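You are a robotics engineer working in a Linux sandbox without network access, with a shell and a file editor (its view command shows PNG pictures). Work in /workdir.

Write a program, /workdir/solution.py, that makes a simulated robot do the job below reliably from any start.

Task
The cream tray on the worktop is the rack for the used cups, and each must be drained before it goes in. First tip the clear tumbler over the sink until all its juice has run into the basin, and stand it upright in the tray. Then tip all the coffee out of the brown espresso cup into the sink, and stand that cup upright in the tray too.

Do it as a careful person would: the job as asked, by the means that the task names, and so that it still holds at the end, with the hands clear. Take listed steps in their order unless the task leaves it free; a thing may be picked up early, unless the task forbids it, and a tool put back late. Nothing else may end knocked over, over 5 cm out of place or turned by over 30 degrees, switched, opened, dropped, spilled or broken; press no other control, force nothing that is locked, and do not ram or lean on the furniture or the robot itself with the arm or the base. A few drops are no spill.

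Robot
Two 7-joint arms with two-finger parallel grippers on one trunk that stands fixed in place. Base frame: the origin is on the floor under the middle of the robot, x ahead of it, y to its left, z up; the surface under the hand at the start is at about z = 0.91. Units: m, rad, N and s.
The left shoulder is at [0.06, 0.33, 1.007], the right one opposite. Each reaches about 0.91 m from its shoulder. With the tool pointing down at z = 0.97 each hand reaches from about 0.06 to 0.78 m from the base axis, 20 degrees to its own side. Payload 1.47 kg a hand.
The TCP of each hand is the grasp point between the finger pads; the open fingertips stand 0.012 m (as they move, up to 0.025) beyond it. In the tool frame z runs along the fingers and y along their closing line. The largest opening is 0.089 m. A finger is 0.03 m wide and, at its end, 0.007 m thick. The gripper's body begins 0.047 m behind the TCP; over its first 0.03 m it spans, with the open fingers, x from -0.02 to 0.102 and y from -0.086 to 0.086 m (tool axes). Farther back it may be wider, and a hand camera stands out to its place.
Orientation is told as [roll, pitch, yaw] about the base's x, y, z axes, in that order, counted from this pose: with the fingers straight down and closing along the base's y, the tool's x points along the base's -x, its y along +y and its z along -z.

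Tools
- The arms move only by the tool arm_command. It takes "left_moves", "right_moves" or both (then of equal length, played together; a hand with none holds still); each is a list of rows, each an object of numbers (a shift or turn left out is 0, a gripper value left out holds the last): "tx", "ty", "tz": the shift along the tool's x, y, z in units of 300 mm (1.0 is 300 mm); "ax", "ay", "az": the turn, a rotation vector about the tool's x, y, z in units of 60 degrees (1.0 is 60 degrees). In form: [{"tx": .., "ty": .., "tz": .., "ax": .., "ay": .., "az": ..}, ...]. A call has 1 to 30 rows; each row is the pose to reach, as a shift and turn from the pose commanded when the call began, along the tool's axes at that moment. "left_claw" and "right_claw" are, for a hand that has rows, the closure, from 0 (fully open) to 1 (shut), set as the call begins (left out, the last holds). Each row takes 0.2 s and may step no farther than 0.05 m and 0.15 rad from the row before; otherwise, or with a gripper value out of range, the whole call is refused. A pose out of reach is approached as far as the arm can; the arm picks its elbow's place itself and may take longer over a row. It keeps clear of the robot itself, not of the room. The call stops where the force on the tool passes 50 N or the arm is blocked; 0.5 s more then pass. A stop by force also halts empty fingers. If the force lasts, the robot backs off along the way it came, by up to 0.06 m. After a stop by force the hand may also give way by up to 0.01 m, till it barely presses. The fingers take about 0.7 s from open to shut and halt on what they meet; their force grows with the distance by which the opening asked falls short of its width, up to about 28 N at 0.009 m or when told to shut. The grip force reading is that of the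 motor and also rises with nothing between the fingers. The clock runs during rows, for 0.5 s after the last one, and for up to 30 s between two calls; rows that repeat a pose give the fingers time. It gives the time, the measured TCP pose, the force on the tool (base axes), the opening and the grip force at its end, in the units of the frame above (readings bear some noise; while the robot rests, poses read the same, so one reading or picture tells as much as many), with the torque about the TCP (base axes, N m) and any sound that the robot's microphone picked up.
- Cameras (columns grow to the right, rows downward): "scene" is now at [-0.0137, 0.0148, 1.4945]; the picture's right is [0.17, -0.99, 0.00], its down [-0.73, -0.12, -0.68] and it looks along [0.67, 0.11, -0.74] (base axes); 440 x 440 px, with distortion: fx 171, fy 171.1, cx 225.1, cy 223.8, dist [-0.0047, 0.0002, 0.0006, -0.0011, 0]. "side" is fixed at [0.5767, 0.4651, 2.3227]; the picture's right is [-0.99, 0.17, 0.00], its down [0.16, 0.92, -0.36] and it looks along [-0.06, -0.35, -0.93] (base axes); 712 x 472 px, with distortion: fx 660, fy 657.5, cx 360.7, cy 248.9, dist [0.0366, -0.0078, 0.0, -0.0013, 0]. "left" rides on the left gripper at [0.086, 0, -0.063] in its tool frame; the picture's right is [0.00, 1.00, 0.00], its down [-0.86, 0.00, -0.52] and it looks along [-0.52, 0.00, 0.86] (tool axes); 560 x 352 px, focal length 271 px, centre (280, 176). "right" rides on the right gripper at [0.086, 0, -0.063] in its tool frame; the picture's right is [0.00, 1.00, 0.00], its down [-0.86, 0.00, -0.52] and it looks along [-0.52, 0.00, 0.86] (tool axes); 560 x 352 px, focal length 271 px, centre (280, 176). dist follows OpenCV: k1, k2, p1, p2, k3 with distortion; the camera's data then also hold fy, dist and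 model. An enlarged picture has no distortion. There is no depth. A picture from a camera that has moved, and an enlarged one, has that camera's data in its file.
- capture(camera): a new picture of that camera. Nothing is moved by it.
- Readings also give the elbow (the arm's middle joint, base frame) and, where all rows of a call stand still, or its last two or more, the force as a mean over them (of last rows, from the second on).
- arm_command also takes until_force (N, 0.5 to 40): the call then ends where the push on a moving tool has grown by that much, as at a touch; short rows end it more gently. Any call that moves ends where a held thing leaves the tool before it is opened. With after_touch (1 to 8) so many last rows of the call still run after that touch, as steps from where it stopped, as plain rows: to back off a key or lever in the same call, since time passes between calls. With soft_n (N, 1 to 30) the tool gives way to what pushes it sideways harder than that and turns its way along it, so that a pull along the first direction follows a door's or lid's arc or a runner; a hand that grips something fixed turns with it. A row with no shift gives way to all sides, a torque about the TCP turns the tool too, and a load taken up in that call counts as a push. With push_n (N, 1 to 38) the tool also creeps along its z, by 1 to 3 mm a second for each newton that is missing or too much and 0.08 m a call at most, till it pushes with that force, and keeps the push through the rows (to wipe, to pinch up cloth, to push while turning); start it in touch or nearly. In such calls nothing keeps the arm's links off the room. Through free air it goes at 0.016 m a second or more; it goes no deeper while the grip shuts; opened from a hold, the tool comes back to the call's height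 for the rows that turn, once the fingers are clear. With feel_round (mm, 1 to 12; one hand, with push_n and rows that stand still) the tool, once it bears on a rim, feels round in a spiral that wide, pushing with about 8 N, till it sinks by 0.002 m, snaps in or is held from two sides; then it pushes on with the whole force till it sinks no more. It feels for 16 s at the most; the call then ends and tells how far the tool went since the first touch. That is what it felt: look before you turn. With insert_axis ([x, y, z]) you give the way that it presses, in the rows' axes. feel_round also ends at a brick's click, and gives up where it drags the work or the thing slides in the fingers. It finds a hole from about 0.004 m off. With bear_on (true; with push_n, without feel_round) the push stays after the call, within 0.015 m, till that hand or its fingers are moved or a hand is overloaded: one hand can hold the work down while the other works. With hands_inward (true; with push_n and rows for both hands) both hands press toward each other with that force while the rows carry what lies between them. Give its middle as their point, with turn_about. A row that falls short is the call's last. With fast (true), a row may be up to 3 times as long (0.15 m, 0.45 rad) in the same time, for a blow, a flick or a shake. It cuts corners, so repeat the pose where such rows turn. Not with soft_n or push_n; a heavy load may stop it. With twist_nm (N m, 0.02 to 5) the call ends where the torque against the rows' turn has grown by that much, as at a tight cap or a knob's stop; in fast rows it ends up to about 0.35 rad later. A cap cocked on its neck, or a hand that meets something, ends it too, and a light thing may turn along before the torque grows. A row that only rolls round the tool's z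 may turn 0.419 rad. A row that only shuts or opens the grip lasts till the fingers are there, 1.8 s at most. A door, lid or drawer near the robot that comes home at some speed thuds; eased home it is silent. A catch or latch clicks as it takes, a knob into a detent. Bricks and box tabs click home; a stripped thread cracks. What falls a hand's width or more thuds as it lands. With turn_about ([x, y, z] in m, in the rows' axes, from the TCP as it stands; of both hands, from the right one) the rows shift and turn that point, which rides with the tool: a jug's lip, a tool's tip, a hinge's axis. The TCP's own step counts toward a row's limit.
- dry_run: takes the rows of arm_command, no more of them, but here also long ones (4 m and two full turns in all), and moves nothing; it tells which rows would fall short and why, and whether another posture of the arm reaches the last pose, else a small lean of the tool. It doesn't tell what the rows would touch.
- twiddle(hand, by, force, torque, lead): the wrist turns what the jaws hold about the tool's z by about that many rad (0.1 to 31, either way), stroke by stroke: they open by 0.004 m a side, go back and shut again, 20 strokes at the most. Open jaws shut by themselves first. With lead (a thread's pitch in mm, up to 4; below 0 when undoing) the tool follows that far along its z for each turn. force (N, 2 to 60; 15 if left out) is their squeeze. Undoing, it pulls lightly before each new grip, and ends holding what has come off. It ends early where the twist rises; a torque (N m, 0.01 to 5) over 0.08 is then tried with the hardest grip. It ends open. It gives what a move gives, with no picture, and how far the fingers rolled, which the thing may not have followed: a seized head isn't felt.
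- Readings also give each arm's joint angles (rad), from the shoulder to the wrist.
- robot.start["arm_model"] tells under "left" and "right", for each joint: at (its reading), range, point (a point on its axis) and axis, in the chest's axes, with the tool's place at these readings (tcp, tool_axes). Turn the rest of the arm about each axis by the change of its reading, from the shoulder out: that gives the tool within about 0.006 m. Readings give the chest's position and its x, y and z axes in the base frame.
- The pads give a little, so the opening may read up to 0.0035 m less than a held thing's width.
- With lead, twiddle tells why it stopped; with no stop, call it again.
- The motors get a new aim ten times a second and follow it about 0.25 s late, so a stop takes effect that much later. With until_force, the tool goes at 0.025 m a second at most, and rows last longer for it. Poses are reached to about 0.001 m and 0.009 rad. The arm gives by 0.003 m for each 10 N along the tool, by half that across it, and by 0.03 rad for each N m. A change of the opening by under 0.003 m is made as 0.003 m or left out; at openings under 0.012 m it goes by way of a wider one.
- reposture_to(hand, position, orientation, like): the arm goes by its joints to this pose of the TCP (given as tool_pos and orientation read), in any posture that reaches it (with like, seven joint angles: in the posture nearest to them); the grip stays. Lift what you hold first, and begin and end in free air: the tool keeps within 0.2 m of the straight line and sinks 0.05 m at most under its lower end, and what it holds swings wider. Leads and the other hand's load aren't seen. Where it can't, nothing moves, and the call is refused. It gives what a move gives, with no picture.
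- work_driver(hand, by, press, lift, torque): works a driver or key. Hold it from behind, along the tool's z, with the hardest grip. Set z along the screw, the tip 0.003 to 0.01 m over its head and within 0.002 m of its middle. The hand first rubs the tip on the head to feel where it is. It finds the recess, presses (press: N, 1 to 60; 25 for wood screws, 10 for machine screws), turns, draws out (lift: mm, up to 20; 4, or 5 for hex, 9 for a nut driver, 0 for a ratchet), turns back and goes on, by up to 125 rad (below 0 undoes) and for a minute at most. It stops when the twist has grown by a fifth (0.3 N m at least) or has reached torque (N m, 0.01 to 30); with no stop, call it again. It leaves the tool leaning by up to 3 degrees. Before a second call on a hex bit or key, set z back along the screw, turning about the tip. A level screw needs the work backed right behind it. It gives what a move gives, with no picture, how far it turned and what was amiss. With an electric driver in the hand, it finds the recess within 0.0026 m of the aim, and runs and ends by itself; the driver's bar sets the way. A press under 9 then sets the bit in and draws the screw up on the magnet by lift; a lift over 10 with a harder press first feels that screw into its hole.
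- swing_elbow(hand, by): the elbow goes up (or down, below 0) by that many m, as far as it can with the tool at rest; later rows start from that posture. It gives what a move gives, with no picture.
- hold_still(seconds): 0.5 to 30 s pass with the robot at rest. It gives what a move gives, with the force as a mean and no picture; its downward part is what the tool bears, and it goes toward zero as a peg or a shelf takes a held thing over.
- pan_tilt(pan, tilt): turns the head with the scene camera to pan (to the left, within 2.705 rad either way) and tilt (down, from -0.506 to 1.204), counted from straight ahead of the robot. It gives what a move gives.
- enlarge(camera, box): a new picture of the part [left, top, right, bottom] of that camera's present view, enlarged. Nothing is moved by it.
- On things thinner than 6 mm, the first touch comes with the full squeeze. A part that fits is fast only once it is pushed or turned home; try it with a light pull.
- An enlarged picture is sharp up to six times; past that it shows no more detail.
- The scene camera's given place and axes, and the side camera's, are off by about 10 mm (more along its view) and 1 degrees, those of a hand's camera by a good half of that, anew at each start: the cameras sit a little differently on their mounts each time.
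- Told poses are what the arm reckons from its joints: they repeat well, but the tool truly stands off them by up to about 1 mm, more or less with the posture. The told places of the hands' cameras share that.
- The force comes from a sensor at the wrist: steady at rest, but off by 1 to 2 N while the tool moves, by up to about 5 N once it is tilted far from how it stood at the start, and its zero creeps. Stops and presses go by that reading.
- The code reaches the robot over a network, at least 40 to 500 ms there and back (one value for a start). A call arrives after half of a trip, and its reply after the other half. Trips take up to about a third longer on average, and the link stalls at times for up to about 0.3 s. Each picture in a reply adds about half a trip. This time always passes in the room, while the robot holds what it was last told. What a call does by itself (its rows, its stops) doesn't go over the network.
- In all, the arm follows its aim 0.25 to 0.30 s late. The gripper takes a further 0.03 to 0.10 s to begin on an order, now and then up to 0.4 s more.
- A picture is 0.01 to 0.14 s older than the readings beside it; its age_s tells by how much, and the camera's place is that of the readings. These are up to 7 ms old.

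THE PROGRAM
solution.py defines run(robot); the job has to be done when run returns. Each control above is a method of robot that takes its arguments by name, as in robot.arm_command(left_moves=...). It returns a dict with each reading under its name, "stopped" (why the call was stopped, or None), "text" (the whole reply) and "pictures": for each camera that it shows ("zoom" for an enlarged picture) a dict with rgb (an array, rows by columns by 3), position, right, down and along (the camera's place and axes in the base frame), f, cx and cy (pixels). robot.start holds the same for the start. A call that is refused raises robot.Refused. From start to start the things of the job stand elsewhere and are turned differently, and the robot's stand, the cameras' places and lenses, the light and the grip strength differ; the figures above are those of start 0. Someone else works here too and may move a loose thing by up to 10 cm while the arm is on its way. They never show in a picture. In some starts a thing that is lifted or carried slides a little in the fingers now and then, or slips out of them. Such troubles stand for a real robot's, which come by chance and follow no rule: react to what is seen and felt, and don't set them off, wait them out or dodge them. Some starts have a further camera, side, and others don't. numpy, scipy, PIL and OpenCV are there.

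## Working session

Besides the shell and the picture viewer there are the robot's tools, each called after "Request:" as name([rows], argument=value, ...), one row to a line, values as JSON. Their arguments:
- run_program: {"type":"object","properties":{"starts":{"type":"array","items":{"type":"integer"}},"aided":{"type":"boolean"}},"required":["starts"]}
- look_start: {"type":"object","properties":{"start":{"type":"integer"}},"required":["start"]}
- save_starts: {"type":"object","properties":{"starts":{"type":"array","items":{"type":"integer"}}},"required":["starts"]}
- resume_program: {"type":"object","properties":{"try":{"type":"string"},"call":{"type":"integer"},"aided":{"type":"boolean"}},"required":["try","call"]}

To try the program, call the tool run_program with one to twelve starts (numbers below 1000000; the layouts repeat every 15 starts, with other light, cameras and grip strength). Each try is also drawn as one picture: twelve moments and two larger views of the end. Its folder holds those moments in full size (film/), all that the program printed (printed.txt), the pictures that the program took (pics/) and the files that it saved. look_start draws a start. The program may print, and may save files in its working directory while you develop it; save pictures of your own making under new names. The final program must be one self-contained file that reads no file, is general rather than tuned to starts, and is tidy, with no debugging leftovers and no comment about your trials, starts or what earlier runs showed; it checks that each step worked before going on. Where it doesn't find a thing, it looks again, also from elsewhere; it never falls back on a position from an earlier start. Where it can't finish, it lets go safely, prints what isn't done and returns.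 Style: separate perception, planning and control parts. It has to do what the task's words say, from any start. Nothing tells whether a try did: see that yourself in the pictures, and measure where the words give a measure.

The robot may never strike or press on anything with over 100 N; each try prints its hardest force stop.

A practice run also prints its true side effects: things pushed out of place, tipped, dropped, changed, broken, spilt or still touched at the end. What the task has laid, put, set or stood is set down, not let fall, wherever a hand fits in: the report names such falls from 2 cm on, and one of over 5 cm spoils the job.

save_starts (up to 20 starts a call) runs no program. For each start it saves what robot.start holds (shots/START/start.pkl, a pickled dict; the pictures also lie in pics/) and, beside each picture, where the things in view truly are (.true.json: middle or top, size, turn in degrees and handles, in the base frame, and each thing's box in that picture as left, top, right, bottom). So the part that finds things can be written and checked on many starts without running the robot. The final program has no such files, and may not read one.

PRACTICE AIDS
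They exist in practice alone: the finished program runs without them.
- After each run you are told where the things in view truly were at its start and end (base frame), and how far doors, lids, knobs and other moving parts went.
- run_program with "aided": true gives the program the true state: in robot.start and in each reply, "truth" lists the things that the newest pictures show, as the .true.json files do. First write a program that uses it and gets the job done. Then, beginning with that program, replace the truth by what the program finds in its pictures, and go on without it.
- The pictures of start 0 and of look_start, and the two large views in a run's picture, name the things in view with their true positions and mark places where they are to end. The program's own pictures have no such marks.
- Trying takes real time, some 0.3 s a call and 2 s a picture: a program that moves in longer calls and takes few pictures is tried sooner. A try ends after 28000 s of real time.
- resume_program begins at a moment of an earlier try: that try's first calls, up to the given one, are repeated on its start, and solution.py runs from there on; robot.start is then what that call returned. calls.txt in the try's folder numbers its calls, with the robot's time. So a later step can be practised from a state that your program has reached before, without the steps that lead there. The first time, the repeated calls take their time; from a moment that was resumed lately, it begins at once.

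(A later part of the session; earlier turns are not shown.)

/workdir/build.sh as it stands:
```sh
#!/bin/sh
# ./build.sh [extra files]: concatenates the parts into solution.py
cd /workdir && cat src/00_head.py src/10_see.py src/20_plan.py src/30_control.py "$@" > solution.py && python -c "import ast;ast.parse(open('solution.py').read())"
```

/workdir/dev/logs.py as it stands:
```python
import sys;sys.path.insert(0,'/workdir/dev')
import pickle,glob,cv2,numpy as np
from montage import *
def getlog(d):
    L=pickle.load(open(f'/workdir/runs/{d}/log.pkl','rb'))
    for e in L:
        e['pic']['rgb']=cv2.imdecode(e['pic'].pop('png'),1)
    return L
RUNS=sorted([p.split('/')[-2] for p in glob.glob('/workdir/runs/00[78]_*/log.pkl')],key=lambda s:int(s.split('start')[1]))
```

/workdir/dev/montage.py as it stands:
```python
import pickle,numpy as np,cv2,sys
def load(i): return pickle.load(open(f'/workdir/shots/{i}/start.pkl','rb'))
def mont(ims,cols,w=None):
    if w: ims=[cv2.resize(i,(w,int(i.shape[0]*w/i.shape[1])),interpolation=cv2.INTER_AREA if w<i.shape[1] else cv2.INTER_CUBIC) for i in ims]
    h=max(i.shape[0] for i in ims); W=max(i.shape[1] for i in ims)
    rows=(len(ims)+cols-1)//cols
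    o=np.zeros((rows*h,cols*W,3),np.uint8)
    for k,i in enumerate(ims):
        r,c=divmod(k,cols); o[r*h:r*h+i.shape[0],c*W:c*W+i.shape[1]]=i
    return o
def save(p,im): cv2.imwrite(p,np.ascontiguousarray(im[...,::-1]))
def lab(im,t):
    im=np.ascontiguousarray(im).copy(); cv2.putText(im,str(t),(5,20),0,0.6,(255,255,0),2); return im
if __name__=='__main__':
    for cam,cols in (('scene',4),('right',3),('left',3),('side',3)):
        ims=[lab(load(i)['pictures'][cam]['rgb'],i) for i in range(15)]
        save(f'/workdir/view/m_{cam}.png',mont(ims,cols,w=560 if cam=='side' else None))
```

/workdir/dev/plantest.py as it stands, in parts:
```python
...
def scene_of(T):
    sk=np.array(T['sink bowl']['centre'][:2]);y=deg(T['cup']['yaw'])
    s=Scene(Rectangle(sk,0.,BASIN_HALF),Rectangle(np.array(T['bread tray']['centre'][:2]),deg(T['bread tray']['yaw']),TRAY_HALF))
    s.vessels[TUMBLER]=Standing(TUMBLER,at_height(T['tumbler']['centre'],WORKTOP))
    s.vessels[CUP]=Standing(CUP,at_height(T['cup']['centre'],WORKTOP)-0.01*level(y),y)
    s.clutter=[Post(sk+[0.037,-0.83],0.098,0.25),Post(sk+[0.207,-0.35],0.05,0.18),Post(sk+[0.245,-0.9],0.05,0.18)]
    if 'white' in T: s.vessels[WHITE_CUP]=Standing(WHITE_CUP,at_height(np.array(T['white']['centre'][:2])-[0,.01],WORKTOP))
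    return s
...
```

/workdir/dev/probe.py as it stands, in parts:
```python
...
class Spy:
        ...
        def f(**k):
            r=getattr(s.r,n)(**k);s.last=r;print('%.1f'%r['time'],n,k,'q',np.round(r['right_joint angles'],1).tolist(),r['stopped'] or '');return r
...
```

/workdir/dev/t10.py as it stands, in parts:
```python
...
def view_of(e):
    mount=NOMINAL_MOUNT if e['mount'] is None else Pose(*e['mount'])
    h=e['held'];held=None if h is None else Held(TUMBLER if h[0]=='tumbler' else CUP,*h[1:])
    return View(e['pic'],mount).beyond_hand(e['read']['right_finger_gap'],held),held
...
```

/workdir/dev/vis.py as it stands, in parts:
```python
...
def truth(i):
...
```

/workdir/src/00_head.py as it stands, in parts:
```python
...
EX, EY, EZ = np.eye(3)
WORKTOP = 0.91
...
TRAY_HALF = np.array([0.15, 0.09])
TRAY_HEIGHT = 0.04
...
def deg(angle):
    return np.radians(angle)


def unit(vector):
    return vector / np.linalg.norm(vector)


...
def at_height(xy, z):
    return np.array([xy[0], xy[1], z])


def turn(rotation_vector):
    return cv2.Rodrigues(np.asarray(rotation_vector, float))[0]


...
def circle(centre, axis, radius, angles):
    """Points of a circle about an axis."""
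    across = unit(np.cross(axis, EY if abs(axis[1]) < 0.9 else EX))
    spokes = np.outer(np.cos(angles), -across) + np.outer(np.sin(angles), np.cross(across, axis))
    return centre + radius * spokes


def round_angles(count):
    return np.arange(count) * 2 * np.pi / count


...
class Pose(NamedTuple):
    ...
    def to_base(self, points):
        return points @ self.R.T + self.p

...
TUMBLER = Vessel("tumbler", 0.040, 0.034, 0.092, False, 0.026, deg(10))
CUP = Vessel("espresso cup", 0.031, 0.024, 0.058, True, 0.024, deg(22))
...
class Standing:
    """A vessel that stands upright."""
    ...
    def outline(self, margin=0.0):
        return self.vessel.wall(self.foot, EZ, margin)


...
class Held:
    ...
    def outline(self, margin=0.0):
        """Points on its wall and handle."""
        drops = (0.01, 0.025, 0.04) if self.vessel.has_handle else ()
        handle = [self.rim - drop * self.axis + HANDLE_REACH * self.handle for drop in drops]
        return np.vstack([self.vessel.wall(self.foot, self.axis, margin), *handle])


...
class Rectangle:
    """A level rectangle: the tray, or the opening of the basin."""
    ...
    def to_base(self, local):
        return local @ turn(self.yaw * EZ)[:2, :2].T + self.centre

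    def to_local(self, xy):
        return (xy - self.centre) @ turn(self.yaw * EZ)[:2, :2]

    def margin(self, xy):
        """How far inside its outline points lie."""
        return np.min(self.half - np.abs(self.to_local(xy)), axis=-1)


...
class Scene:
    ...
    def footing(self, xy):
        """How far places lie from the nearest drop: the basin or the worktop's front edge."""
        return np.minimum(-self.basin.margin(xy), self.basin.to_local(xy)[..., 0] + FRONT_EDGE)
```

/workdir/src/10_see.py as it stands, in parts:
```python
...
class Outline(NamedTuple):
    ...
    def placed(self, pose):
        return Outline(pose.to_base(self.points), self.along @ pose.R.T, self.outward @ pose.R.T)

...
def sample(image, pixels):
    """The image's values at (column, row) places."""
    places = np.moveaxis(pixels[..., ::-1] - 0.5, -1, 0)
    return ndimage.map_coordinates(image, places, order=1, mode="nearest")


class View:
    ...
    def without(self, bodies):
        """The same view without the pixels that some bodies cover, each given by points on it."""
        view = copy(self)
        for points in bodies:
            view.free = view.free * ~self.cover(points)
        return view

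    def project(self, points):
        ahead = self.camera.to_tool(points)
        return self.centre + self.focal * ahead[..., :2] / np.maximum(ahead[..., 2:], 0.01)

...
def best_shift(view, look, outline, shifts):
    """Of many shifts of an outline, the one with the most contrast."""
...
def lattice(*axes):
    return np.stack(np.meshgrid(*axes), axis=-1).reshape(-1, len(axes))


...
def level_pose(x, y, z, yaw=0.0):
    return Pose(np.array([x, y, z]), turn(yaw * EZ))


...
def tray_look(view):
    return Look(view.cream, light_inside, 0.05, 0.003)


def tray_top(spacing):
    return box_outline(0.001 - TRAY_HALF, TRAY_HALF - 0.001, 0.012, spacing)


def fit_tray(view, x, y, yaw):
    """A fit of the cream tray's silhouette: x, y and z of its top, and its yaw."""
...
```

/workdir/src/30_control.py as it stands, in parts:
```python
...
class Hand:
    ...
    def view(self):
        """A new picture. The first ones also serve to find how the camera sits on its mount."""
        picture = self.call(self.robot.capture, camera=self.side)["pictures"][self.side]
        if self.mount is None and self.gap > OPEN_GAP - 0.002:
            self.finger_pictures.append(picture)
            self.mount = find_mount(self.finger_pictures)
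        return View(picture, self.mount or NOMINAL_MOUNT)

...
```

Request:
run_program(starts=[38,39,40,41,42,43,44,45], aided=true)

```text
start 38: the program ran to its end; ended at 189 s after 125 calls; force stops 0; side effects: none; picture: runs/018_start38/film.png
truly, at the start (base frame, m): tumbler middle [0.413, -0.205, 0.956], turned 99.0 degrees; sink bowl middle [0.683, 0.3, 0.752], turned -90.0 degrees; bread tray middle [0.743, -0.218, 0.93], turned 1.0 degrees; espresso cup middle [0.467, -0.1, 0.939], turned 99.0 degrees; espresso cup middle [0.47, -0.353, 0.939], turned 90.0 degrees
truly, at the end (base frame, m): tumbler middle [0.814, -0.247, 0.96], turned 107.0 degrees; sink bowl middle [0.683, 0.3, 0.752], turned -90.0 degrees; bread tray middle [0.748, -0.248, 0.93], turned -1.0 degrees; espresso cup middle [0.65, 0.003, 0.939], turned 38.0 degrees; espresso cup middle [0.47, -0.353, 0.939], turned 90.0 degrees
truly, parts that move: kettle lid turns from 0 (shut) to 82 (open) degrees: -0 at the start, -0 to -0 on the way, -0 at the end; top drawer slides from 0 (shut) to 475 (open) mm: 0 at the start, 0 to 0 on the way, 0 at the end; kettle switch turns from 0 (shut) to 14 (open) degrees: 0 at the start, 0 to 0 on the way, 0 at the end; second drawer slides from 0 (shut) to 475 (open) mm: 0 at the start, 0 to 0 on the way, 0 at the end; soap dispenser pump slides from 0 (shut) to 13 (open) mm: -0 at the start, -0 to -0 on the way, -0 at the end; tap lever turns from 0 (shut) to 40 (open) degrees: -0 at the start, -0 to -0 on the way, -0 at the end; tap spout turns from 0 (shut) to 60 (open) degrees: 0 at the start, 0 to 0 on the way, 0 at the end
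Stopped: the tray was not found.
Not done: the espresso cup is not in the tray.

start 39: the program ran to its end; ended at 172 s after 119 calls; force stops 0; side effects: none; picture: runs/018_start39/film.png
truly, at the start (base frame, m): tumbler middle [0.505, -0.138, 0.956], turned 53.0 degrees; sink bowl middle [0.634, 0.35, 0.752], turned -90.0 degrees; bread tray middle [0.696, -0.15, 0.93], turned 90.0 degrees; espresso cup middle [0.531, -0.025, 0.939], turned 24.0 degrees; espresso cup middle [0.486, -0.361, 0.939], turned 90.0 degrees
truly, at the end (base frame, m): tumbler middle [0.687, -0.117, 0.96], turned 64.0 degrees; sink bowl middle [0.634, 0.35, 0.752], turned -90.0 degrees; bread tray middle [0.689, -0.181, 0.93], turned 92.0 degrees; espresso cup middle [0.698, -0.234, 0.943], turned 23.0 degrees; espresso cup middle [0.486, -0.361, 0.939], turned 90.0 degrees; kettle lid middle [0.671, -0.485, 1.125], turned to -0.0 degrees (shut 0.0, open 82.0); kettle middle [0.67, -0.513, 1.024], turned -90.0 degrees; kettle switch middle [0.573, -0.537, 0.948], turned to 0.0 degrees (shut 0.0, open 14.0); kettle base middle [0.67, -0.482, 0.921], turned -90.0 degrees; soap dispenser pump middle [0.84, 0.01, 1.068], slid to -0.0 (shut 0.0, open 0.013)
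truly, parts that move: kettle lid turns from 0 (shut) to 82 (open) degrees: -0 at the start, -0 to -0 on the way, -0 at the end; kettle switch turns from 0 (shut) to 14 (open) degrees: 0 at the start, 0 to 0 on the way, 0 at the end; soap dispenser pump slides from 0 (shut) to 13 (open) mm: -0 at the start, -0 to -0 on the way, -0 at the end; top drawer slides from 0 (shut) to 475 (open) mm: 0 at the start, 0 to 0 on the way, 0 at the end; second drawer slides from 0 (shut) to 475 (open) mm: 0 at the start, 0 to 0 on the way, 0 at the end; tap lever turns from 0 (shut) to 40 (open) degrees: -0 at the start, -0 to -0 on the way, -0 at the end; tap spout turns from 0 (shut) to 60 (open) degrees: 0 at the start, 0 to 0 on the way, 0 at the end

start 40: the program ran to its end; ended at 250 s after 143 calls; force stops 0; side effects: none; picture: runs/018_start40/film.png
truly, at the start (base frame, m): tumbler middle [0.359, -0.087, 0.956], turned -172.0 degrees; sink bowl middle [0.634, 0.25, 0.752], turned -90.0 degrees; bread tray middle [0.754, -0.31, 0.93], turned 177.0 degrees; espresso cup middle [0.471, -0.181, 0.939], turned 40.0 degrees; espresso cup middle [0.463, -0.461, 0.939], turned 90.0 degrees
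truly, at the end (base frame, m): tumbler middle [0.815, -0.315, 0.96], turned 165.0 degrees; sink bowl middle [0.634, 0.25, 0.752], turned -90.0 degrees; bread tray middle [0.754, -0.31, 0.93], turned 177.0 degrees; espresso cup middle [0.704, -0.304, 0.943], turned 28.0 degrees; espresso cup middle [0.463, -0.461, 0.939], turned 90.0 degrees; soap dispenser pump middle [0.84, -0.09, 1.068], slid to -0.0 (shut 0.0, open 0.013); kettle lid middle [0.671, -0.585, 1.125], turned to -0.0 degrees (shut 0.0, open 82.0); soap dispenser middle [0.84, -0.1, 0.978], turned -90.0 degrees
truly, parts that move: soap dispenser pump slides from 0 (shut) to 13 (open) mm: -0 at the start, -0 to -0 on the way, -0 at the end; kettle lid turns from 0 (shut) to 82 (open) degrees: -0 at the start, -0 to -0 on the way, -0 at the end; tap lever turns from 0 (shut) to 40 (open) degrees: -0 at the start, -0 to -0 on the way, -0 at the end; tap spout turns from 0 (shut) to 60 (open) degrees: 0 at the start, 0 to 0 on the way, 0 at the end; top drawer slides from 0 (shut) to 475 (open) mm: 0 at the start, 0 to 0 on the way, 0 at the end; kettle switch turns from 0 (shut) to 14 (open) degrees: 0 at the start, 0 to 0 on the way, 0 at the end; second drawer slides from 0 (shut) to 475 (open) mm: 0 at the start, 0 to 0 on the way, 0 at the end

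start 41: the program ran to its end; ended at 108 s after 59 calls; force stops 0; side effects: none; picture: runs/018_start41/film.png
truly, at the start (base frame, m): tumbler middle [0.404, -0.202, 0.956], turned -109.0 degrees; sink bowl middle [0.634, 0.35, 0.752], turned -90.0 degrees; bread tray middle [0.737, -0.194, 0.93], turned 18.0 degrees; espresso cup middle [0.403, -0.055, 0.939], turned -3.0 degrees; espresso cup middle [0.42, -0.429, 0.939], turned 90.0 degrees
truly, at the end (base frame, m): tumbler middle [0.355, -0.171, 0.956], turned -119.0 degrees; sink bowl middle [0.634, 0.35, 0.752], turned -90.0 degrees; bread tray middle [0.737, -0.194, 0.93], turned 18.0 degrees; espresso cup middle [0.403, -0.055, 0.939], turned -3.0 degrees; espresso cup middle [0.42, -0.429, 0.939], turned 90.0 degrees
truly, parts that move: kettle lid turns from 0 (shut) to 82 (open) degrees: -0 at the start, -0 to -0 on the way, -0 at the end; kettle switch turns from 0 (shut) to 14 (open) degrees: 0 at the start, 0 to 0 on the way, 0 at the end; soap dispenser pump slides from 0 (shut) to 13 (open) mm: -0 at the start, -0 to -0 on the way, -0 at the end; top drawer slides from 0 (shut) to 475 (open) mm: 0 at the start, 0 to 0 on the way, 0 at the end; second drawer slides from 0 (shut) to 475 (open) mm: 0 at the start, 0 to 0 on the way, 0 at the end; tap lever turns from 0 (shut) to 40 (open) degrees: -0 at the start, -0 to -0 on the way, -0 at the end; tap spout turns from 0 (shut) to 60 (open) degrees: 0 at the start, 0 to 0 on the way, 0 at the end
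Stopped: the tray was not found.
Not done: the tumbler is not in the tray.
Not done: the espresso cup is not drained.

start 42: the program ran to its end; ended at 284 s after 167 calls; force stops 0; side effects: none; picture: runs/018_start42/film.png
truly, at the start (base frame, m): tumbler middle [0.364, -0.096, 0.956], turned -29.0 degrees; sink bowl middle [0.633, 0.35, 0.752], turned -90.0 degrees; bread tray middle [0.768, -0.263, 0.93], turned -170.0 degrees; espresso cup middle [0.59, 0.027, 0.939], turned -58.0 degrees; espresso cup middle [0.502, -0.361, 0.939], turned 90.0 degrees
truly, at the end (base frame, m): tumbler middle [0.871, -0.321, 0.96], turned -52.0 degrees; sink bowl middle [0.633, 0.35, 0.752], turned -90.0 degrees; bread tray middle [0.783, -0.282, 0.93], turned -174.0 degrees; espresso cup middle [0.748, -0.318, 0.943], turned -65.0 degrees; espresso cup middle [0.502, -0.361, 0.939], turned 90.0 degrees
truly, parts that move: kettle lid turns from 0 (shut) to 82 (open) degrees: -0 at the start, -0 to -0 on the way, -0 at the end; kettle switch turns from 0 (shut) to 14 (open) degrees: 0 at the start, 0 to 0 on the way, 0 at the end; soap dispenser pump slides from 0 (shut) to 13 (open) mm: -0 at the start, -0 to -0 on the way, -0 at the end; top drawer slides from 0 (shut) to 475 (open) mm: 0 at the start, 0 to 0 on the way, 0 at the end; tap lever turns from 0 (shut) to 40 (open) degrees: -0 at the start, -0 to -0 on the way, -0 at the end; tap spout turns from 0 (shut) to 60 (open) degrees: 0 at the start, 0 to 0 on the way, 0 at the end; second drawer slides from 0 (shut) to 475 (open) mm: 0 at the start, 0 to 0 on the way, 0 at the end
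Stopped: the tumbler was not found standing.

start 43: the program ran to its end; ended at 218 s after 140 calls; force stops 0; side effects: none; picture: runs/018_start43/film.png
truly, at the start (base frame, m): tumbler middle [0.448, -0.253, 0.956], turned -161.0 degrees; sink bowl middle [0.684, 0.35, 0.752], turned -90.0 degrees; bread tray middle [0.74, -0.038, 0.932], turned -94.0 degrees; espresso cup middle [0.424, 0.015, 0.939], turned -163.0 degrees; espresso cup middle [0.396, -0.361, 0.939], turned 90.0 degrees
truly, at the end (base frame, m): tumbler middle [0.744, 0.02, 0.962], turned -154.0 degrees; sink bowl middle [0.684, 0.35, 0.752], turned -90.0 degrees; bread tray middle [0.74, -0.038, 0.932], turned -94.0 degrees; espresso cup middle [0.728, -0.104, 0.944], turned -156.0 degrees; espresso cup middle [0.396, -0.361, 0.939], turned 90.0 degrees; kettle lid middle [0.721, -0.485, 1.125], turned to -0.0 degrees (shut 0.0, open 82.0); kettle middle [0.72, -0.513, 1.024], turned -90.0 degrees; kettle switch middle [0.623, -0.537, 0.948], turned to 0.0 degrees (shut 0.0, open 14.0); kettle base middle [0.72, -0.482, 0.921], turned -90.0 degrees
truly, parts that move: kettle lid turns from 0 (shut) to 82 (open) degrees: -0 at the start, -0 to -0 on the way, -0 at the end; kettle switch turns from 0 (shut) to 14 (open) degrees: 0 at the start, 0 to 0 on the way, 0 at the end; top drawer slides from 0 (shut) to 475 (open) mm: 0 at the start, 0 to 0 on the way, 0 at the end; second drawer slides from 0 (shut) to 475 (open) mm: 0 at the start, 0 to 0 on the way, 0 at the end; soap dispenser pump slides from 0 (shut) to 13 (open) mm: -0 at the start, -0 to -0 on the way, -0 at the end; tap spout turns from 0 (shut) to 60 (open) degrees: 0 at the start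, 0 to 0 on the way, 0 at the end; tap lever turns from 0 (shut) to 40 (open) degrees: -0 at the start, -0 to -0 on the way, -0 at the end

start 44: the program ran to its end; ended at 271 s after 164 calls; force stops 0; side effects: none; picture: runs/018_start44/film.png
truly, at the start (base frame, m): tumbler middle [0.509, -0.159, 0.956], turned 54.0 degrees; sink bowl middle [0.633, 0.3, 0.752], turned -90.0 degrees; bread tray middle [0.767, -0.29, 0.93], turned 166.0 degrees; espresso cup middle [0.441, -0.033, 0.939], turned -140.0 degrees; espresso cup middle [0.475, -0.411, 0.939], turned 90.0 degrees
truly, at the end (base frame, m): tumbler middle [0.826, -0.31, 0.96], turned 52.0 degrees; sink bowl middle [0.633, 0.3, 0.752], turned -90.0 degrees; bread tray middle [0.771, -0.294, 0.93], turned 166.0 degrees; espresso cup middle [0.703, -0.282, 0.943], turned -179.0 degrees; espresso cup middle [0.475, -0.411, 0.939], turned 90.0 degrees; soap dispenser pump middle [0.84, -0.04, 1.068], slid to -0.0 (shut 0.0, open 0.013); kettle middle [0.67, -0.563, 1.024], turned -90.0 degrees
truly, parts that move: kettle lid turns from 0 (shut) to 82 (open) degrees: -0 at the start, -0 to -0 on the way, -0 at the end; soap dispenser pump slides from 0 (shut) to 13 (open) mm: -0 at the start, -0 to -0 on the way, -0 at the end; top drawer slides from 0 (shut) to 475 (open) mm: 0 at the start, 0 to 0 on the way, 0 at the end; kettle switch turns from 0 (shut) to 14 (open) degrees: 0 at the start, 0 to 0 on the way, 0 at the end; second drawer slides from 0 (shut) to 475 (open) mm: 0 at the start, 0 to 0 on the way, 0 at the end; tap lever turns from 0 (shut) to 40 (open) degrees: -0 at the start, -0 to -0 on the way, -0 at the end; tap spout turns from 0 (shut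) to 60 (open) degrees: 0 at the start, 0 to 0 on the way, 0 at the end
Trying again: the tumbler slid in the fingers.

start 45: the program ran to its end; ended at 193 s after 140 calls; force stops 0; side effects: none; picture: runs/018_start45/film.png
truly, at the start (base frame, m): tumbler middle [0.383, -0.214, 0.956], turned -18.0 degrees; sink bowl middle [0.583, 0.3, 0.752], turned -90.0 degrees; bread tray middle [0.692, -0.204, 0.93], turned 0.0 degrees; espresso cup middle [0.398, -0.002, 0.939], turned 170.0 degrees; espresso cup middle [0.339, -0.411, 0.939], turned 90.0 degrees
truly, at the end (base frame, m): tumbler middle [0.754, -0.202, 0.96], turned -23.0 degrees; sink bowl middle [0.583, 0.3, 0.752], turned -90.0 degrees; bread tray middle [0.692, -0.204, 0.93], turned 0.0 degrees; espresso cup middle [0.398, -0.002, 0.939], turned 170.0 degrees; espresso cup middle [0.339, -0.411, 0.939], turned 90.0 degrees; kettle lid middle [0.621, -0.535, 1.125], turned to -0.0 degrees (shut 0.0, open 82.0)
truly, parts that move: kettle lid turns from 0 (shut) to 82 (open) degrees: -0 at the start, -0 to -0 on the way, -0 at the end; soap dispenser pump slides from 0 (shut) to 13 (open) mm: -0 at the start, -0 to -0 on the way, -0 at the end; top drawer slides from 0 (shut) to 475 (open) mm: 0 at the start, 0 to 0 on the way, 0 at the end; kettle switch turns from 0 (shut) to 14 (open) degrees: 0 at the start, 0 to 0 on the way, 0 at the end; second drawer slides from 0 (shut) to 475 (open) mm: 0 at the start, 0 to 0 on the way, 0 at the end; tap lever turns from 0 (shut) to 40 (open) degrees: -0 at the start, -0 to -0 on the way, -0 at the end; tap spout turns from 0 (shut) to 60 (open) degrees: 0 at the start, 0 to 0 on the way, 0 at the end
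Trying again: no way was found.
Trying again: no way was found.
Trying again: no way was found.
Trying again: no way was found.
Trying again: no way was found.
Trying again: no way was found.
Trying again: no way was found.
Trying again: no way was found.
Trying again: no way was found.
Trying again: no way was found.
Trying again: no way was found.
Trying again: no way was found.
Trying again: no way was found.
Stopped: too many attempts failed.
Not done: the espresso cup is not drained.
```

```bash
cd /workdir/runs && for s in 38 39 41; do echo "=== $s"; awk '/FAKE tray/{f=1} f' 018_start$s/log.txt | grep -v "held \[" | sed -e 's/ q \[.*\]//' | cut -c1-170 | head -${N:-24}; done; echo === 45; awk '/FAKE espresso/{f=1} f' 018_start45/log.txt | sed -e 's/ q \[.*\]//' | cut -c1-170 | head -12; grep FAKE 018_start45/log.txt
```

```text
=== 38
FAKE tray [-0.001 -0.06   0.   ]
63.8 stand_in_tray/stand_in_tray/carry [0.6471, 0.0492, 0.9894] F [-0.3, -0.1, -2.7] g 0.0769  
     #14   [ 0.742 -0.276 -0.162] []
66.2 stand_in_tray/stand_in_tray/carry [0.6945, -0.0305, 0.9896] F [-0.3, 0.0, -2.7] g 0.0769  
     #15   [ 0.742 -0.276 -0.162] []
69.1 stand_in_tray/stand_in_tray/carry [0.7399, -0.1025, 0.9896] F [-0.3, 0.2, -2.9] g 0.0769  
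     #16   [ 0.742 -0.276 -0.162] []
71.5 stand_in_tray/stand_in_tray/carry [0.751, -0.1678, 1.0296] F [-0.2, -0.1, -2.6] g 0.0769  
     #17   [ 0.742 -0.276 -0.162] []
74.0 stand_in_tray/stand_in_tray/carry [0.7562, -0.2514, 1.0233] F [-0.3, 0.0, -2.6] g 0.0769  
     #18  DOUBT [ 0.742 -0.276 -0.162] []
77.1 stand_in_tray/stand_in_tray/carry/survey [0.4993, -0.2191, 1.2096] F [0.3, -0.2, -3.1] g 0.0769  
     #19  DOUBT [ 0.742 -0.276 -0.162] []
79.5 stand_in_tray/stand_in_tray/carry/survey [0.3301, -0.2201, 1.2606] F [0.0, 0.0, -2.7] g 0.0769  
     #20  DOUBT [ 0.742 -0.276 -0.162] [('esp', [0.47, -0.107]), ('whi', [0.471, -0.357])]
81.9 stand_in_tray/stand_in_tray/carry/survey [0.3604, -0.019, 1.2604] F [0.0, 0.0, -3.1] g 0.0769  
     #21 CHANGE  [ 0.752 -0.246 -0.025] [('whi', [0.471, -0.358])]
84.9 stand_in_tray/stand_in_tray/carry [0.4089, -0.006, 1.1819] F [-0.4, -0.3, -2.9] g 0.0769  
     #22   [ 0.751 -0.246 -0.021] []
87.3 stand_in_tray/stand_in_tray/carry [0.4583, 0.0115, 1.1044] F [-0.3, 0.0, -2.9] g 0.0769  
     #23   [ 0.751 -0.246 -0.021] []
89.8 stand_in_tray/stand_in_tray/carry [0.5069, 0.0011, 1.0276] F [-0.2, -0.1, -3.0] g 0.0769  
     #24   [ 0.751 -0.246 -0.021] []
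92.3 stand_in_tray/stand_in_tray/carry [0.5731, -0.0316, 0.9903] F [-0.3, 0.1, -2.9] g 0.0769  
=== 39
FAKE tray [-0.078 -0.045  0.   ]
58.9 stand_in_tray/stand_in_tray/carry [0.6043, 0.1096, 0.9909] F [-0.2, 0.3, -2.9] g 0.0783  
     #13   [ 0.62  -0.195 -1.634] []
61.8 stand_in_tray/stand_in_tray/carry [0.6424, 0.0398, 0.9915] F [-0.1, 0.6, -2.5] g 0.0783  
     #14   [ 0.62  -0.195 -1.634] []
64.5 stand_in_tray/stand_in_tray/carry [0.6549, -0.012, 1.0304] F [-0.9, 0.0, -3.0] g 0.0783  
     #15   [ 0.62  -0.195 -1.634] []
67.4 stand_in_tray/stand_in_tray/carry [0.6449, -0.0908, 1.0321] F [0.2, 0.9, -2.3] g 0.0783  
     #16   [ 0.62  -0.195 -1.634] []
70.4 stand_in_tray/stand_in_tray/carry [0.6198, -0.1371, 1.0285] F [0.0, 0.1, -2.7] g 0.0783  
     #17  DOUBT [ 0.62  -0.195 -1.634] []
73.5 stand_in_tray/stand_in_tray/carry/survey [0.5002, -0.2196, 1.21] F [0.1, 0.3, -2.9] g 0.0783  
     #18 CHANGE  [ 0.69  -0.18  -1.551] [('esp', [0.526, -0.027])]
76.4 stand_in_tray/stand_in_tray/carry [0.5301, -0.1774, 1.1325] F [-0.1, -0.2, -2.6] g 0.0783  
     #19   [ 0.69 -0.18 -1.55] [('esp', [0.525, -0.028])]
79.1 stand_in_tray/stand_in_tray/carry [0.5795, -0.1687, 1.0543] F [0.2, -0.2, -2.7] g 0.0783  
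     #20   [ 0.689 -0.181 -1.543] [('esp', [0.526, -0.029])]
81.8 stand_in_tray/stand_in_tray/carry [0.6551, -0.1658, 1.0192] F [0.5, 0.0, -2.4] g 0.0783  
     #21   [ 0.689 -0.181 -1.546] []
84.6 stand_in_tray/stand_in_tray/carry [0.6849, -0.1207, 1.0289] F [0.0, -0.2, -2.8] g 0.0783  
     #22   [ 0.69  -0.182 -1.544] []
89.2 stand_in_tray/stand_in_tray/lower [0.6847, -0.1212, 0.9803] F [-0.1, 0.1, -1.5] g 0.0783 stopped in row 17 (right hand): the force on the tool changed by as much as 
     #23   [ 0.687 -0.182 -1.55 ] []
91.3 stand_in_tray/stand_in_tray/release/grip [0.6845, -0.1211, 0.9805] F [0.1, 0.2, 0.2] g 0.0888  
=== 41
FAKE tray [0.022 0.088 0.   ]
68.5 stand_in_tray/stand_in_tray/carry [0.6015, 0.1151, 0.992] F [-1.6, 0.9, -2.9] g 0.0784  
     #13  DOUBT [ 0.755 -0.104  0.295] []
73.1 stand_in_tray/stand_in_tray/carry/survey [0.5004, -0.2203, 1.2102] F [-1.9, 0.8, -2.3] g 0.0784  
     #14  DOUBT [ 0.755 -0.104  0.295] []
76.2 stand_in_tray/stand_in_tray/carry/survey [0.3305, -0.2198, 1.26] F [-1.3, 0.6, -2.0] g 0.0784  
     #15  DOUBT [ 0.755 -0.104  0.295] [('esp', [0.391, -0.055]), ('whi', [0.415, -0.431])]
79.3 stand_in_tray/stand_in_tray/carry/survey [0.3599, -0.0194, 1.2601] F [-2.0, 0.6, -2.8] g 0.0784  
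     #16  DOUBT [ 0.755 -0.104  0.295] []
83.6 stand_in_tray/stand_in_tray/carry/survey [0.3415, -0.4202, 1.2606] F [-1.1, 1.1, -1.6] g 0.0784  
     #17  DOUBT [ 0.755 -0.104  0.295] [('esp', [0.391, -0.054])]
87.5 stand_in_tray/stand_in_tray/carry/survey [0.5016, -0.0599, 1.2291] F [-1.5, 0.7, -2.2] g 0.0784  
     #18  DOUBT [ 0.755 -0.104  0.295] []
91.0 stand_in_tray/stand_in_tray/carry/survey [0.2693, -0.1507, 1.2792] F [-1.8, 0.8, -2.2] g 0.0784  
     #19  DOUBT [ 0.755 -0.104  0.295] [('esp', [0.39, -0.054]), ('whi', [0.415, -0.432])]
Stopped: the tray was not found.
97.3 give_up/free_hand [0.3504, -0.1701, 0.9921] F [-1.7, 0.9, -1.9] g 0.0784  
100.0 give_up/free_hand/lower [0.3505, -0.1705, 0.977] F [-1.6, 0.3, -1.6] g 0.0784 stopped in row 10 (right hand): the force on the tool changed by as much as was asked;
     #20  DOUBT [ 0.755 -0.104  0.295] []
102.7 give_up/free_hand/release/grip [0.3506, -0.1704, 0.9772] F [-1.3, 0.2, 0.6] g 0.0888  
104.7 give_up/free_hand/release [0.3259, -0.1698, 1.0485] F [-1.5, 0.9, 0.4] g 0.0888  
     #21  DOUBT [ 0.755 -0.104  0.295] [('tum', [0.355, -0.17]), ('esp', [0.393, -0.055])]
107.6 give_up/regroup [0.3296, -0.2195, 1.2606] F [-1.7, 0.7, 0.5] g 0.0888  
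Not done: the tumbler is not in the tray.
=== 45
FAKE espresso cup [-0.071  0.021  0.   ]
117.2 take/take/approach [0.3104, 0.0245, 1.0144] F [1.7, 1.4, -0.1] g 0.0888  
     #30 CHANGE  [ 0.691 -0.205  0.01 ] [('whi', [0.405, -0.019]), ('esp', [0.407, -0.005])]
Trying again: no way was found.
120.8 regroup [0.3311, -0.2217, 1.2592] F [1.5, 1.0, -0.2] g 0.0888  
122.1 reposture_to {'hand': 'right', 'position': [0.33, -0.22, 1.26], 'orientation': [0.0, 0.6108652381980155, 3.141592653589793], 'like': [0.4, -0.89, 0.1, 2.1, -0.2, 1.
122.9 survey [0.3297, -0.2202, 1.2596] F [1.3, 1.1, -0.2] g 0.0888  
     #31   [ 0.691 -0.204  0.018] [('esp', [0.406, -0.007])]
125.3 survey [0.5006, -0.2198, 1.2105] F [1.5, 1.9, 0.2] g 0.0888  
     #32   [ 0.691 -0.206  0.009] [('tum', [0.748, -0.205])]
Trying again: no way was found.
128.0 regroup [0.3292, -0.2209, 1.2602] F [1.6, 1.2, 0.1] g 0.0888  
FAKE tumbler [-0.019  0.059  0.   ]
FAKE tray [0.059 0.028 0.   ]
FAKE espresso cup [-0.071  0.021  0.   ]
```

```bash
cd /workdir/dev && python - <<'EOF'
from logs import *
ims=[]
for d,idx in (('018_start38',[13,14,15,16,17,18]),('018_start39',[12,13,14,15,16,17]),('018_start41',[13,14,15,16,18,19]),('018_start45',[30])):
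    L=getlog(d)
    ims+=[lab(cv2.resize(L[i]['pic']['rgb'],None,fx=.55,fy=.55,interpolation=cv2.INTER_AREA),f"{d[-2:]} #{i}") for i in idx]
save('/workdir/view/sheet.png',mont(ims,6))
EOF
```

```text
(no output)
```

View /workdir/view/sheet.png

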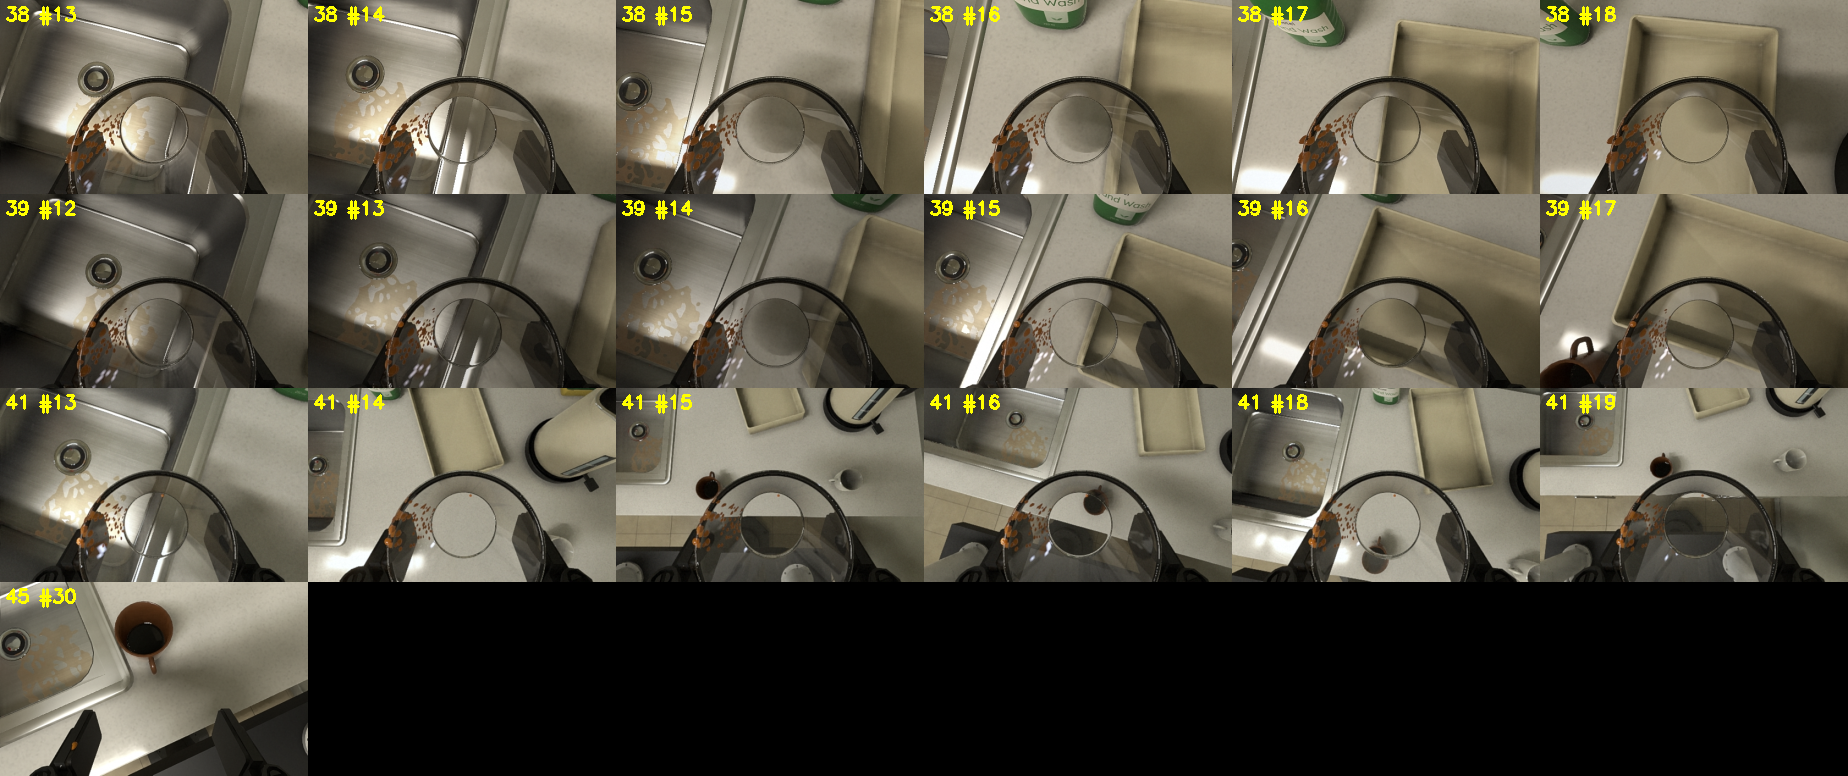

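```bash
cd /workdir/dev && cat logs.py t10.py t12.py | head -70; cat > t18.py <<'EOF'
from t10 import *
import json
for d in sorted((p.split('/')[-2] for pat in sys.argv[1:] for p in glob.glob(f'/workdir/runs/{pat}/log.pkl'))):
    L=getlog(d);n=int(d.split('start')[1])%15;first={}
    for e in L:
        for k,t in e['truth'].items(): first.setdefault(k,np.array(t['centre']))
    ref=[np.array(t['centre']) for f in glob.glob(f'/workdir/shots/{n}/pics/*.true.json') for t in (lambda j:j if isinstance(j,list) else j['things'])(json.load(open(f)))]
    print(d[4:],[(k,round(min(np.linalg.norm(first[k]-r) for r in ref),3)) for k in ('tumbler','cup','white','bread tray') if k in first and min(np.linalg.norm(first[k]-r) for r in ref)>0.004],end='; ')
EOF
python t18.py "009*" "010*" "011*" "016*" "017*" "018*"
```

```text
import sys;sys.path.insert(0,'/workdir/dev')
import pickle,glob,cv2,numpy as np
from montage import *
def getlog(d):
    L=pickle.load(open(f'/workdir/runs/{d}/log.pkl','rb'))
    for e in L:
        e['pic']['rgb']=cv2.imdecode(e['pic'].pop('png'),1)
    return L
RUNS=sorted([p.split('/')[-2] for p in glob.glob('/workdir/runs/00[78]_*/log.pkl')],key=lambda s:int(s.split('start')[1]))
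from plantest import *
from logs import *
def view_of(e):
    mount=NOMINAL_MOUNT if e['mount'] is None else Pose(*e['mount'])
    h=e['held'];held=None if h is None else Held(TUMBLER if h[0]=='tumbler' else CUP,*h[1:])
    return View(e['pic'],mount).beyond_hand(e['read']['right_finger_gap'],held),held
if __name__=='__main__':
    d=sys.argv[1];L=getlog(d);ims=[]
    T=[e['truth']['bread tray'] for e in L if 'bread tray' in e['truth']][0]
    tr=(*T['centre'][:2],deg(T['yaw']))
    for i in eval(sys.argv[2]):
        v,_=view_of(L[i]);f=fit_tray(v,tr)
        top = box_outline(-TRAY_HALF, TRAY_HALF, 0.012, 0.01)
        placed = top.placed(level_pose(tr[0], tr[1], WORKTOP + TRAY_HEIGHT, tr[2]))
        ws = np.sum((v.camera.p - placed.points) * placed.outward, axis=1) > 0.02
        sil = top._replace(points=top.points - np.outer(ws, (TRAY_HEIGHT - 0.004) * EZ)).placed(level_pose(f.params[0],f.params[1],WORKTOP + TRAY_HEIGHT,f.params[2]))
        px_,_,seen,st=contrasts(v,tray_look(v),sil,np.array([-1.,0,1]))
        im=v.rgb.copy()
        for p,s,g in zip(px_,seen,st.max(1)):
            if s: cv2.circle(im,tuple(p.astype(int)),3,(0,255,0) if g>0.05 else (255,0,0),1)
        ims.append(lab(im,'%d seen %.2f sup %.2f'%(i,f.seen,f.support)))
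    save('/workdir/view/sheet.png',mont(ims,3))
from t10 import *
pat=sys.argv[1]
for d in sorted(p.split('/')[-2] for p in glob.glob(f'/workdir/runs/{pat}/log.pkl')):
    L=getlog(d);T=[e['truth']['bread tray'] for e in L if 'bread tray' in e['truth']][0];tr=Rectangle(np.array(T['centre'][:2]),deg(T['yaw']),TRAY_HALF)
    sc=Scene();o=[];E=[];S=[]
    for i,e in enumerate(L):
        if e['cam']!='right': continue
        v,_=view_of(e);c=sc.changes;had=sc.tray is not None
        if had:
            f=fit_tray(v,*sc.tray.centre,sc.tray.yaw)
            if f.seen>.15: S.append(f.support)
        update_tray(v,sc)
        if had and (sc.tray_in_doubt or c!=sc.changes): o.append((i,'D' if sc.tray_in_doubt else 'C',round(f.seen,2),round(f.support,2)))
        if sc.tray is not None: E.append(np.abs(tr.margin(sc.tray.to_base(lattice([-1,1],[-1,1])*TRAY_HALF))).max())
    print(d,o,'err max %.1f med %.1f'%(max(E)*1e3,np.median(E)*1e3),np.round(sorted(S)[:4],2))
start10 []; start12 []; start0 []; start1 []; start12 []; start13 []; start2 []; start3 []; start15 []; start18 []; start19 []; start20 []; start21 []; start24 []; start16 []; start17 []; start22 []; start23 []; start24 []; start25 []; start26 []; start27 []; start28 []; start29 []; start30 []; start31 []; start32 []; start33 []; start34 []; start35 []; start36 []; start37 []; start38 []; start39 []; start40 []; start41 []; start42 []; start43 []; start44 []; start45 []; 
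```

```bash
cd /workdir/dev && cat > t19.py <<'EOF'
from t10 import *
# cream on true worktop vs true tray, close range
out=[]
for d in sorted((p.split('/')[-2] for pat in sys.argv[1:] for p in glob.glob(f'/workdir/runs/{pat}/log.pkl'))):
    L=getlog(d);sc=scene_of(truth(int(d.split('start')[1])%15))
    for i,e in enumerate(L):
        if e['cam']!='right' or not e['held']: continue
        v,held=view_of(e)
        for e2 in L[:i+1]:
            T=e2['truth'].get('bread tray')
            if T: sc.tray=Rectangle(np.array(T['centre'][:2]),deg(T['yaw']),TRAY_HALF)
        st=np.arange(-.16,.161,.01);pl=v.tool.p[:2]+lattice(st,st);pl=pl[(sc.footing(pl)>0.05)&(sc.basin.to_local(pl)[:,0]<0.27)]
        px=v.project(np.column_stack([pl,np.full(len(pl),WORKTOP)]))
        bodies=[np.vstack([circle(at_height(p.centre,z),EZ,p.radius,round_angles(12)) for z in (WORKTOP,p.top)]) for p in sc.clutter]
        for e2 in L[:i+1]:
            for n,ve in(('cup',CUP),('tumbler',TUMBLER)):
                if n in e2['truth']: sc.vessels[ve]=Standing(ve,np.array(e2['truth'][n]['centre'])-ve.height/2*EZ)
        bodies+=[t.outline(0.02) for ve,t in sc.vessels.items() if ve is not held.vessel]
        v=v.without(bodies)
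        def hull(g): c=sc.tray.to_base(lattice([-1,1],[-1,1])*(TRAY_HALF+g));return np.array([at_height(p,z) for p in c for z in (WORKTOP,WORKTOP+TRAY_HEIGHT)])
        fr=sample(v.free,px)>0;cr=sample(cv2.GaussianBlur(v.cream,(0,0),2),px)
        off=fr&(sample(v.without([hull(0.012)]).free,px)>0);on=fr&(sc.tray.margin(pl)>0)
        out.append((d,i,cr[off],cr[on]))
pickle.dump(out,open('/tmp/cream.pkl','wb'))
k=8
A=sorted(((np.sort(o[2])[-k],o[0],o[1]) for o in out if len(o[2])>=k),reverse=True)
print(len(out),'worst off',[(round(float(a),3),d[4:],i) for a,d,i in A[:12]], 'median',np.median([a[0] for a in A]))
B=sorted((np.sort(o[3])[-k],o[0],o[1],len(o[3]),len(o[2])) for o in out if len(o[3])>=2*k and len(o[3])<len(o[2]))
print(len(B),'weakest on',[(round(float(a),3),d[4:],i,n,m) for a,d,i,n,m in B[:12]],'median',np.median([a[0] for a in B]))
EOF
cd .. && ./build.sh && cd dev && python t19.py "010*" "011*" "016*" "017*"; tail -12 ../runs/018_start42/log.txt | sed -e 's/ q \[.*\]//' | cut -c1-150
```

```text
816 worst off [(0.042, 'start30', 9), (0.035, 'start31', 9), (0.035, 'start30', 12), (0.035, 'start18', 11), (0.035, 'start18', 27), (0.034, 'start18', 12), (0.032, 'start31', 27), (0.032, 'start18', 28), (0.032, 'start28', 13), (0.03, 'start21', 10), (0.03, 'start23', 30), (0.029, 'start21', 35)] median -0.008837762
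253 weakest on [(-0.042, 'start34', 14, 25, 338), (-0.027, 'start1', 14, 17, 168), (-0.027, 'start13', 27, 17, 55), (-0.02, 'start20', 11, 26, 229), (-0.017, 'start1', 15, 22, 330), (-0.016, 'start2', 13, 21, 57), (-0.009, 'start19', 14, 37, 338), (-0.007, 'start29', 12, 26, 220), (-0.005, 'start1', 13, 17, 132), (0.0, 'start24', 15, 76, 183), (0.002, 'start25', 12, 25, 146), (0.002, 'start34', 13, 31, 192)] median 0.08009447
267.1 survey [0.4996, -0.2208, 1.2096] F [0.3, -0.2, 0.1] g 0.0887  
     #63   [ 0.781 -0.281  0.116] [('esp', [0.743, -0.311])]
270.2 survey [0.3589, -0.0201, 1.2589] F [0.1, -0.3, 0.0] g 0.0887  
     #64   [ 0.786 -0.284  0.116] [('esp', [0.746, -0.313]), ('whi', [0.502, -0.371])]
274.3 survey [0.3389, -0.4195, 1.2598] F [0.4, -0.1, 0.5] g 0.0887  
     #65   [ 0.786 -0.284  0.116] [('whi', [0.498, -0.37])]
278.3 survey [0.4991, -0.0595, 1.2272] F [0.0, -0.5, 0.2] g 0.0887  
     #66   [ 0.783 -0.284  0.116] [('esp', [0.744, -0.312]), ('whi', [0.5, -0.369])]
281.5 survey [0.2692, -0.1509, 1.2806] F [0.0, -0.2, 0.0] g 0.0887  
     #67   [ 0.783 -0.284  0.116] [('whi', [0.501, -0.369])]
Stopped: the tumbler was not found standing.
283.9 give_up/regroup [0.331, -0.2203, 1.2591] F [0.3, -0.3, 0.4] g 0.0887  
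```

```bash
cd /workdir/dev && cat > t20.py <<'EOF'
from t10 import *
import time
def sil(view,x,y,yaw):
    top=tray_top(0.01);placed=top.placed(level_pose(x,y,WORKTOP+TRAY_HEIGHT,yaw))
    ws=np.sum((view.camera.p-placed.points)*placed.outward,axis=1)>0.02
    return placed._replace(points=placed.points-np.outer(ws,(TRAY_HEIGHT-0.004)*EZ))
st=np.arange(-0.1,0.101,0.005);SH=lattice(st,st,[0.0])
def alt(v,tr):
    s=best_shift(v,tray_look(v),sil(v,*tr.centre,tr.yaw),SH)
    return fit_tray(v,*(tr.centre+s[:2]),tr.yaw)
rng=np.random.default_rng(0);N=[];P=[]
for d in sorted((p.split('/')[-2] for pat in sys.argv[1:] for p in glob.glob(f'/workdir/runs/{pat}/log.pkl'))):
    L=getlog(d);T=[e['truth']['bread tray'] for e in L if 'bread tray' in e['truth']][0];tr=Rectangle(np.array(T['centre'][:2]),deg(T['yaw']),TRAY_HALF)
    for i,e in enumerate(L):
        if e['cam']!='right': continue
        v,held=view_of(e);f=fit_tray(v,*tr.centre,tr.yaw)
        if f.seen<0.35:
            t0=time.time();a=alt(v,tr);N.append((a.seen*a.support-f.seen*f.support,a.support,a.seen,f.seen,d[4:],i,time.time()-t0))
        if held is not None and f.seen>0.05:
            s=rng.uniform(.04,.1)*unit(tr.centre-v.tool.p[:2])@turn(rng.uniform(-.7,.7)*EZ)[:2,:2];t2=replace(tr,centre=tr.centre+s,yaw=tr.yaw+rng.uniform(-.15,.15))
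            g=fit_tray(v,*t2.centre,t2.yaw)
            if g.seen<0.15 or (g.seen<0.35 and g.support>=0.7):
                a=alt(v,t2);P.append((a.seen*a.support-g.seen*g.support,a.support,f.seen,g.seen,-tr.margin(v.tool.p[:2])))
pickle.dump((N,P),open('/tmp/np.pkl','wb'))
print(len(N),np.mean([n[-1] for n in N]))
for n in sorted([n for n in N if n[1]>0.7],reverse=True)[:14]: print(np.round(n[:4],2),n[4:6])
P=np.array(P);print(len(P))
for lo,hi in((-1,.04),(.04,.08),(.08,.12),(.12,1)):
    m=(P[:,4]>lo)&(P[:,4]<=hi);print(lo,hi,m.sum(),[round(((P[m,0]>t)&(P[m,1]>0.8)).mean(),2) for t in (.04,.06,.08,.1,.12)])
EOF
python t20.py "010*" "011*" "016*" "017*"
```

```text
831 0.07311895665422387
[0.24 0.76 0.32 0.  ] ('start1', 19)
[0.17 0.76 0.23 0.  ] ('start24', 26)
[0.16 1.   0.5  0.34] ('start15', 35)
[0.14 1.   0.49 0.35] ('start29', 35)
[0.14 0.98 0.46 0.3 ] ('start25', 35)
[0.13 0.95 0.48 0.33] ('start26', 35)
[0.13 1.   0.13 0.  ] ('start17', 14)
[0.12 1.   0.12 0.  ] ('start22', 9)
[0.11 1.   0.11 0.  ] ('start32', 15)
[0.11 1.   0.11 0.  ] ('start32', 10)
[0.11 1.   0.11 0.  ] ('start22', 14)
[0.11 1.   0.23 0.12] ('start20', 42)
[0.1  1.   0.12 0.03] ('start37', 16)
[0.08 1.   0.13 0.07] ('start37', 9)
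316
-1 0.04 108 [np.float64(0.68), np.float64(0.64), np.float64(0.57), np.float64(0.54), np.float64(0.5)]
0.04 0.08 41 [np.float64(0.63), np.float64(0.56), np.float64(0.51), np.float64(0.44), np.float64(0.44)]
0.08 0.12 97 [np.float64(0.88), np.float64(0.87), np.float64(0.79), np.float64(0.73), np.float64(0.69)]
0.12 1 70 [np.float64(0.87), np.float64(0.81), np.float64(0.7), np.float64(0.66), np.float64(0.54)]
```

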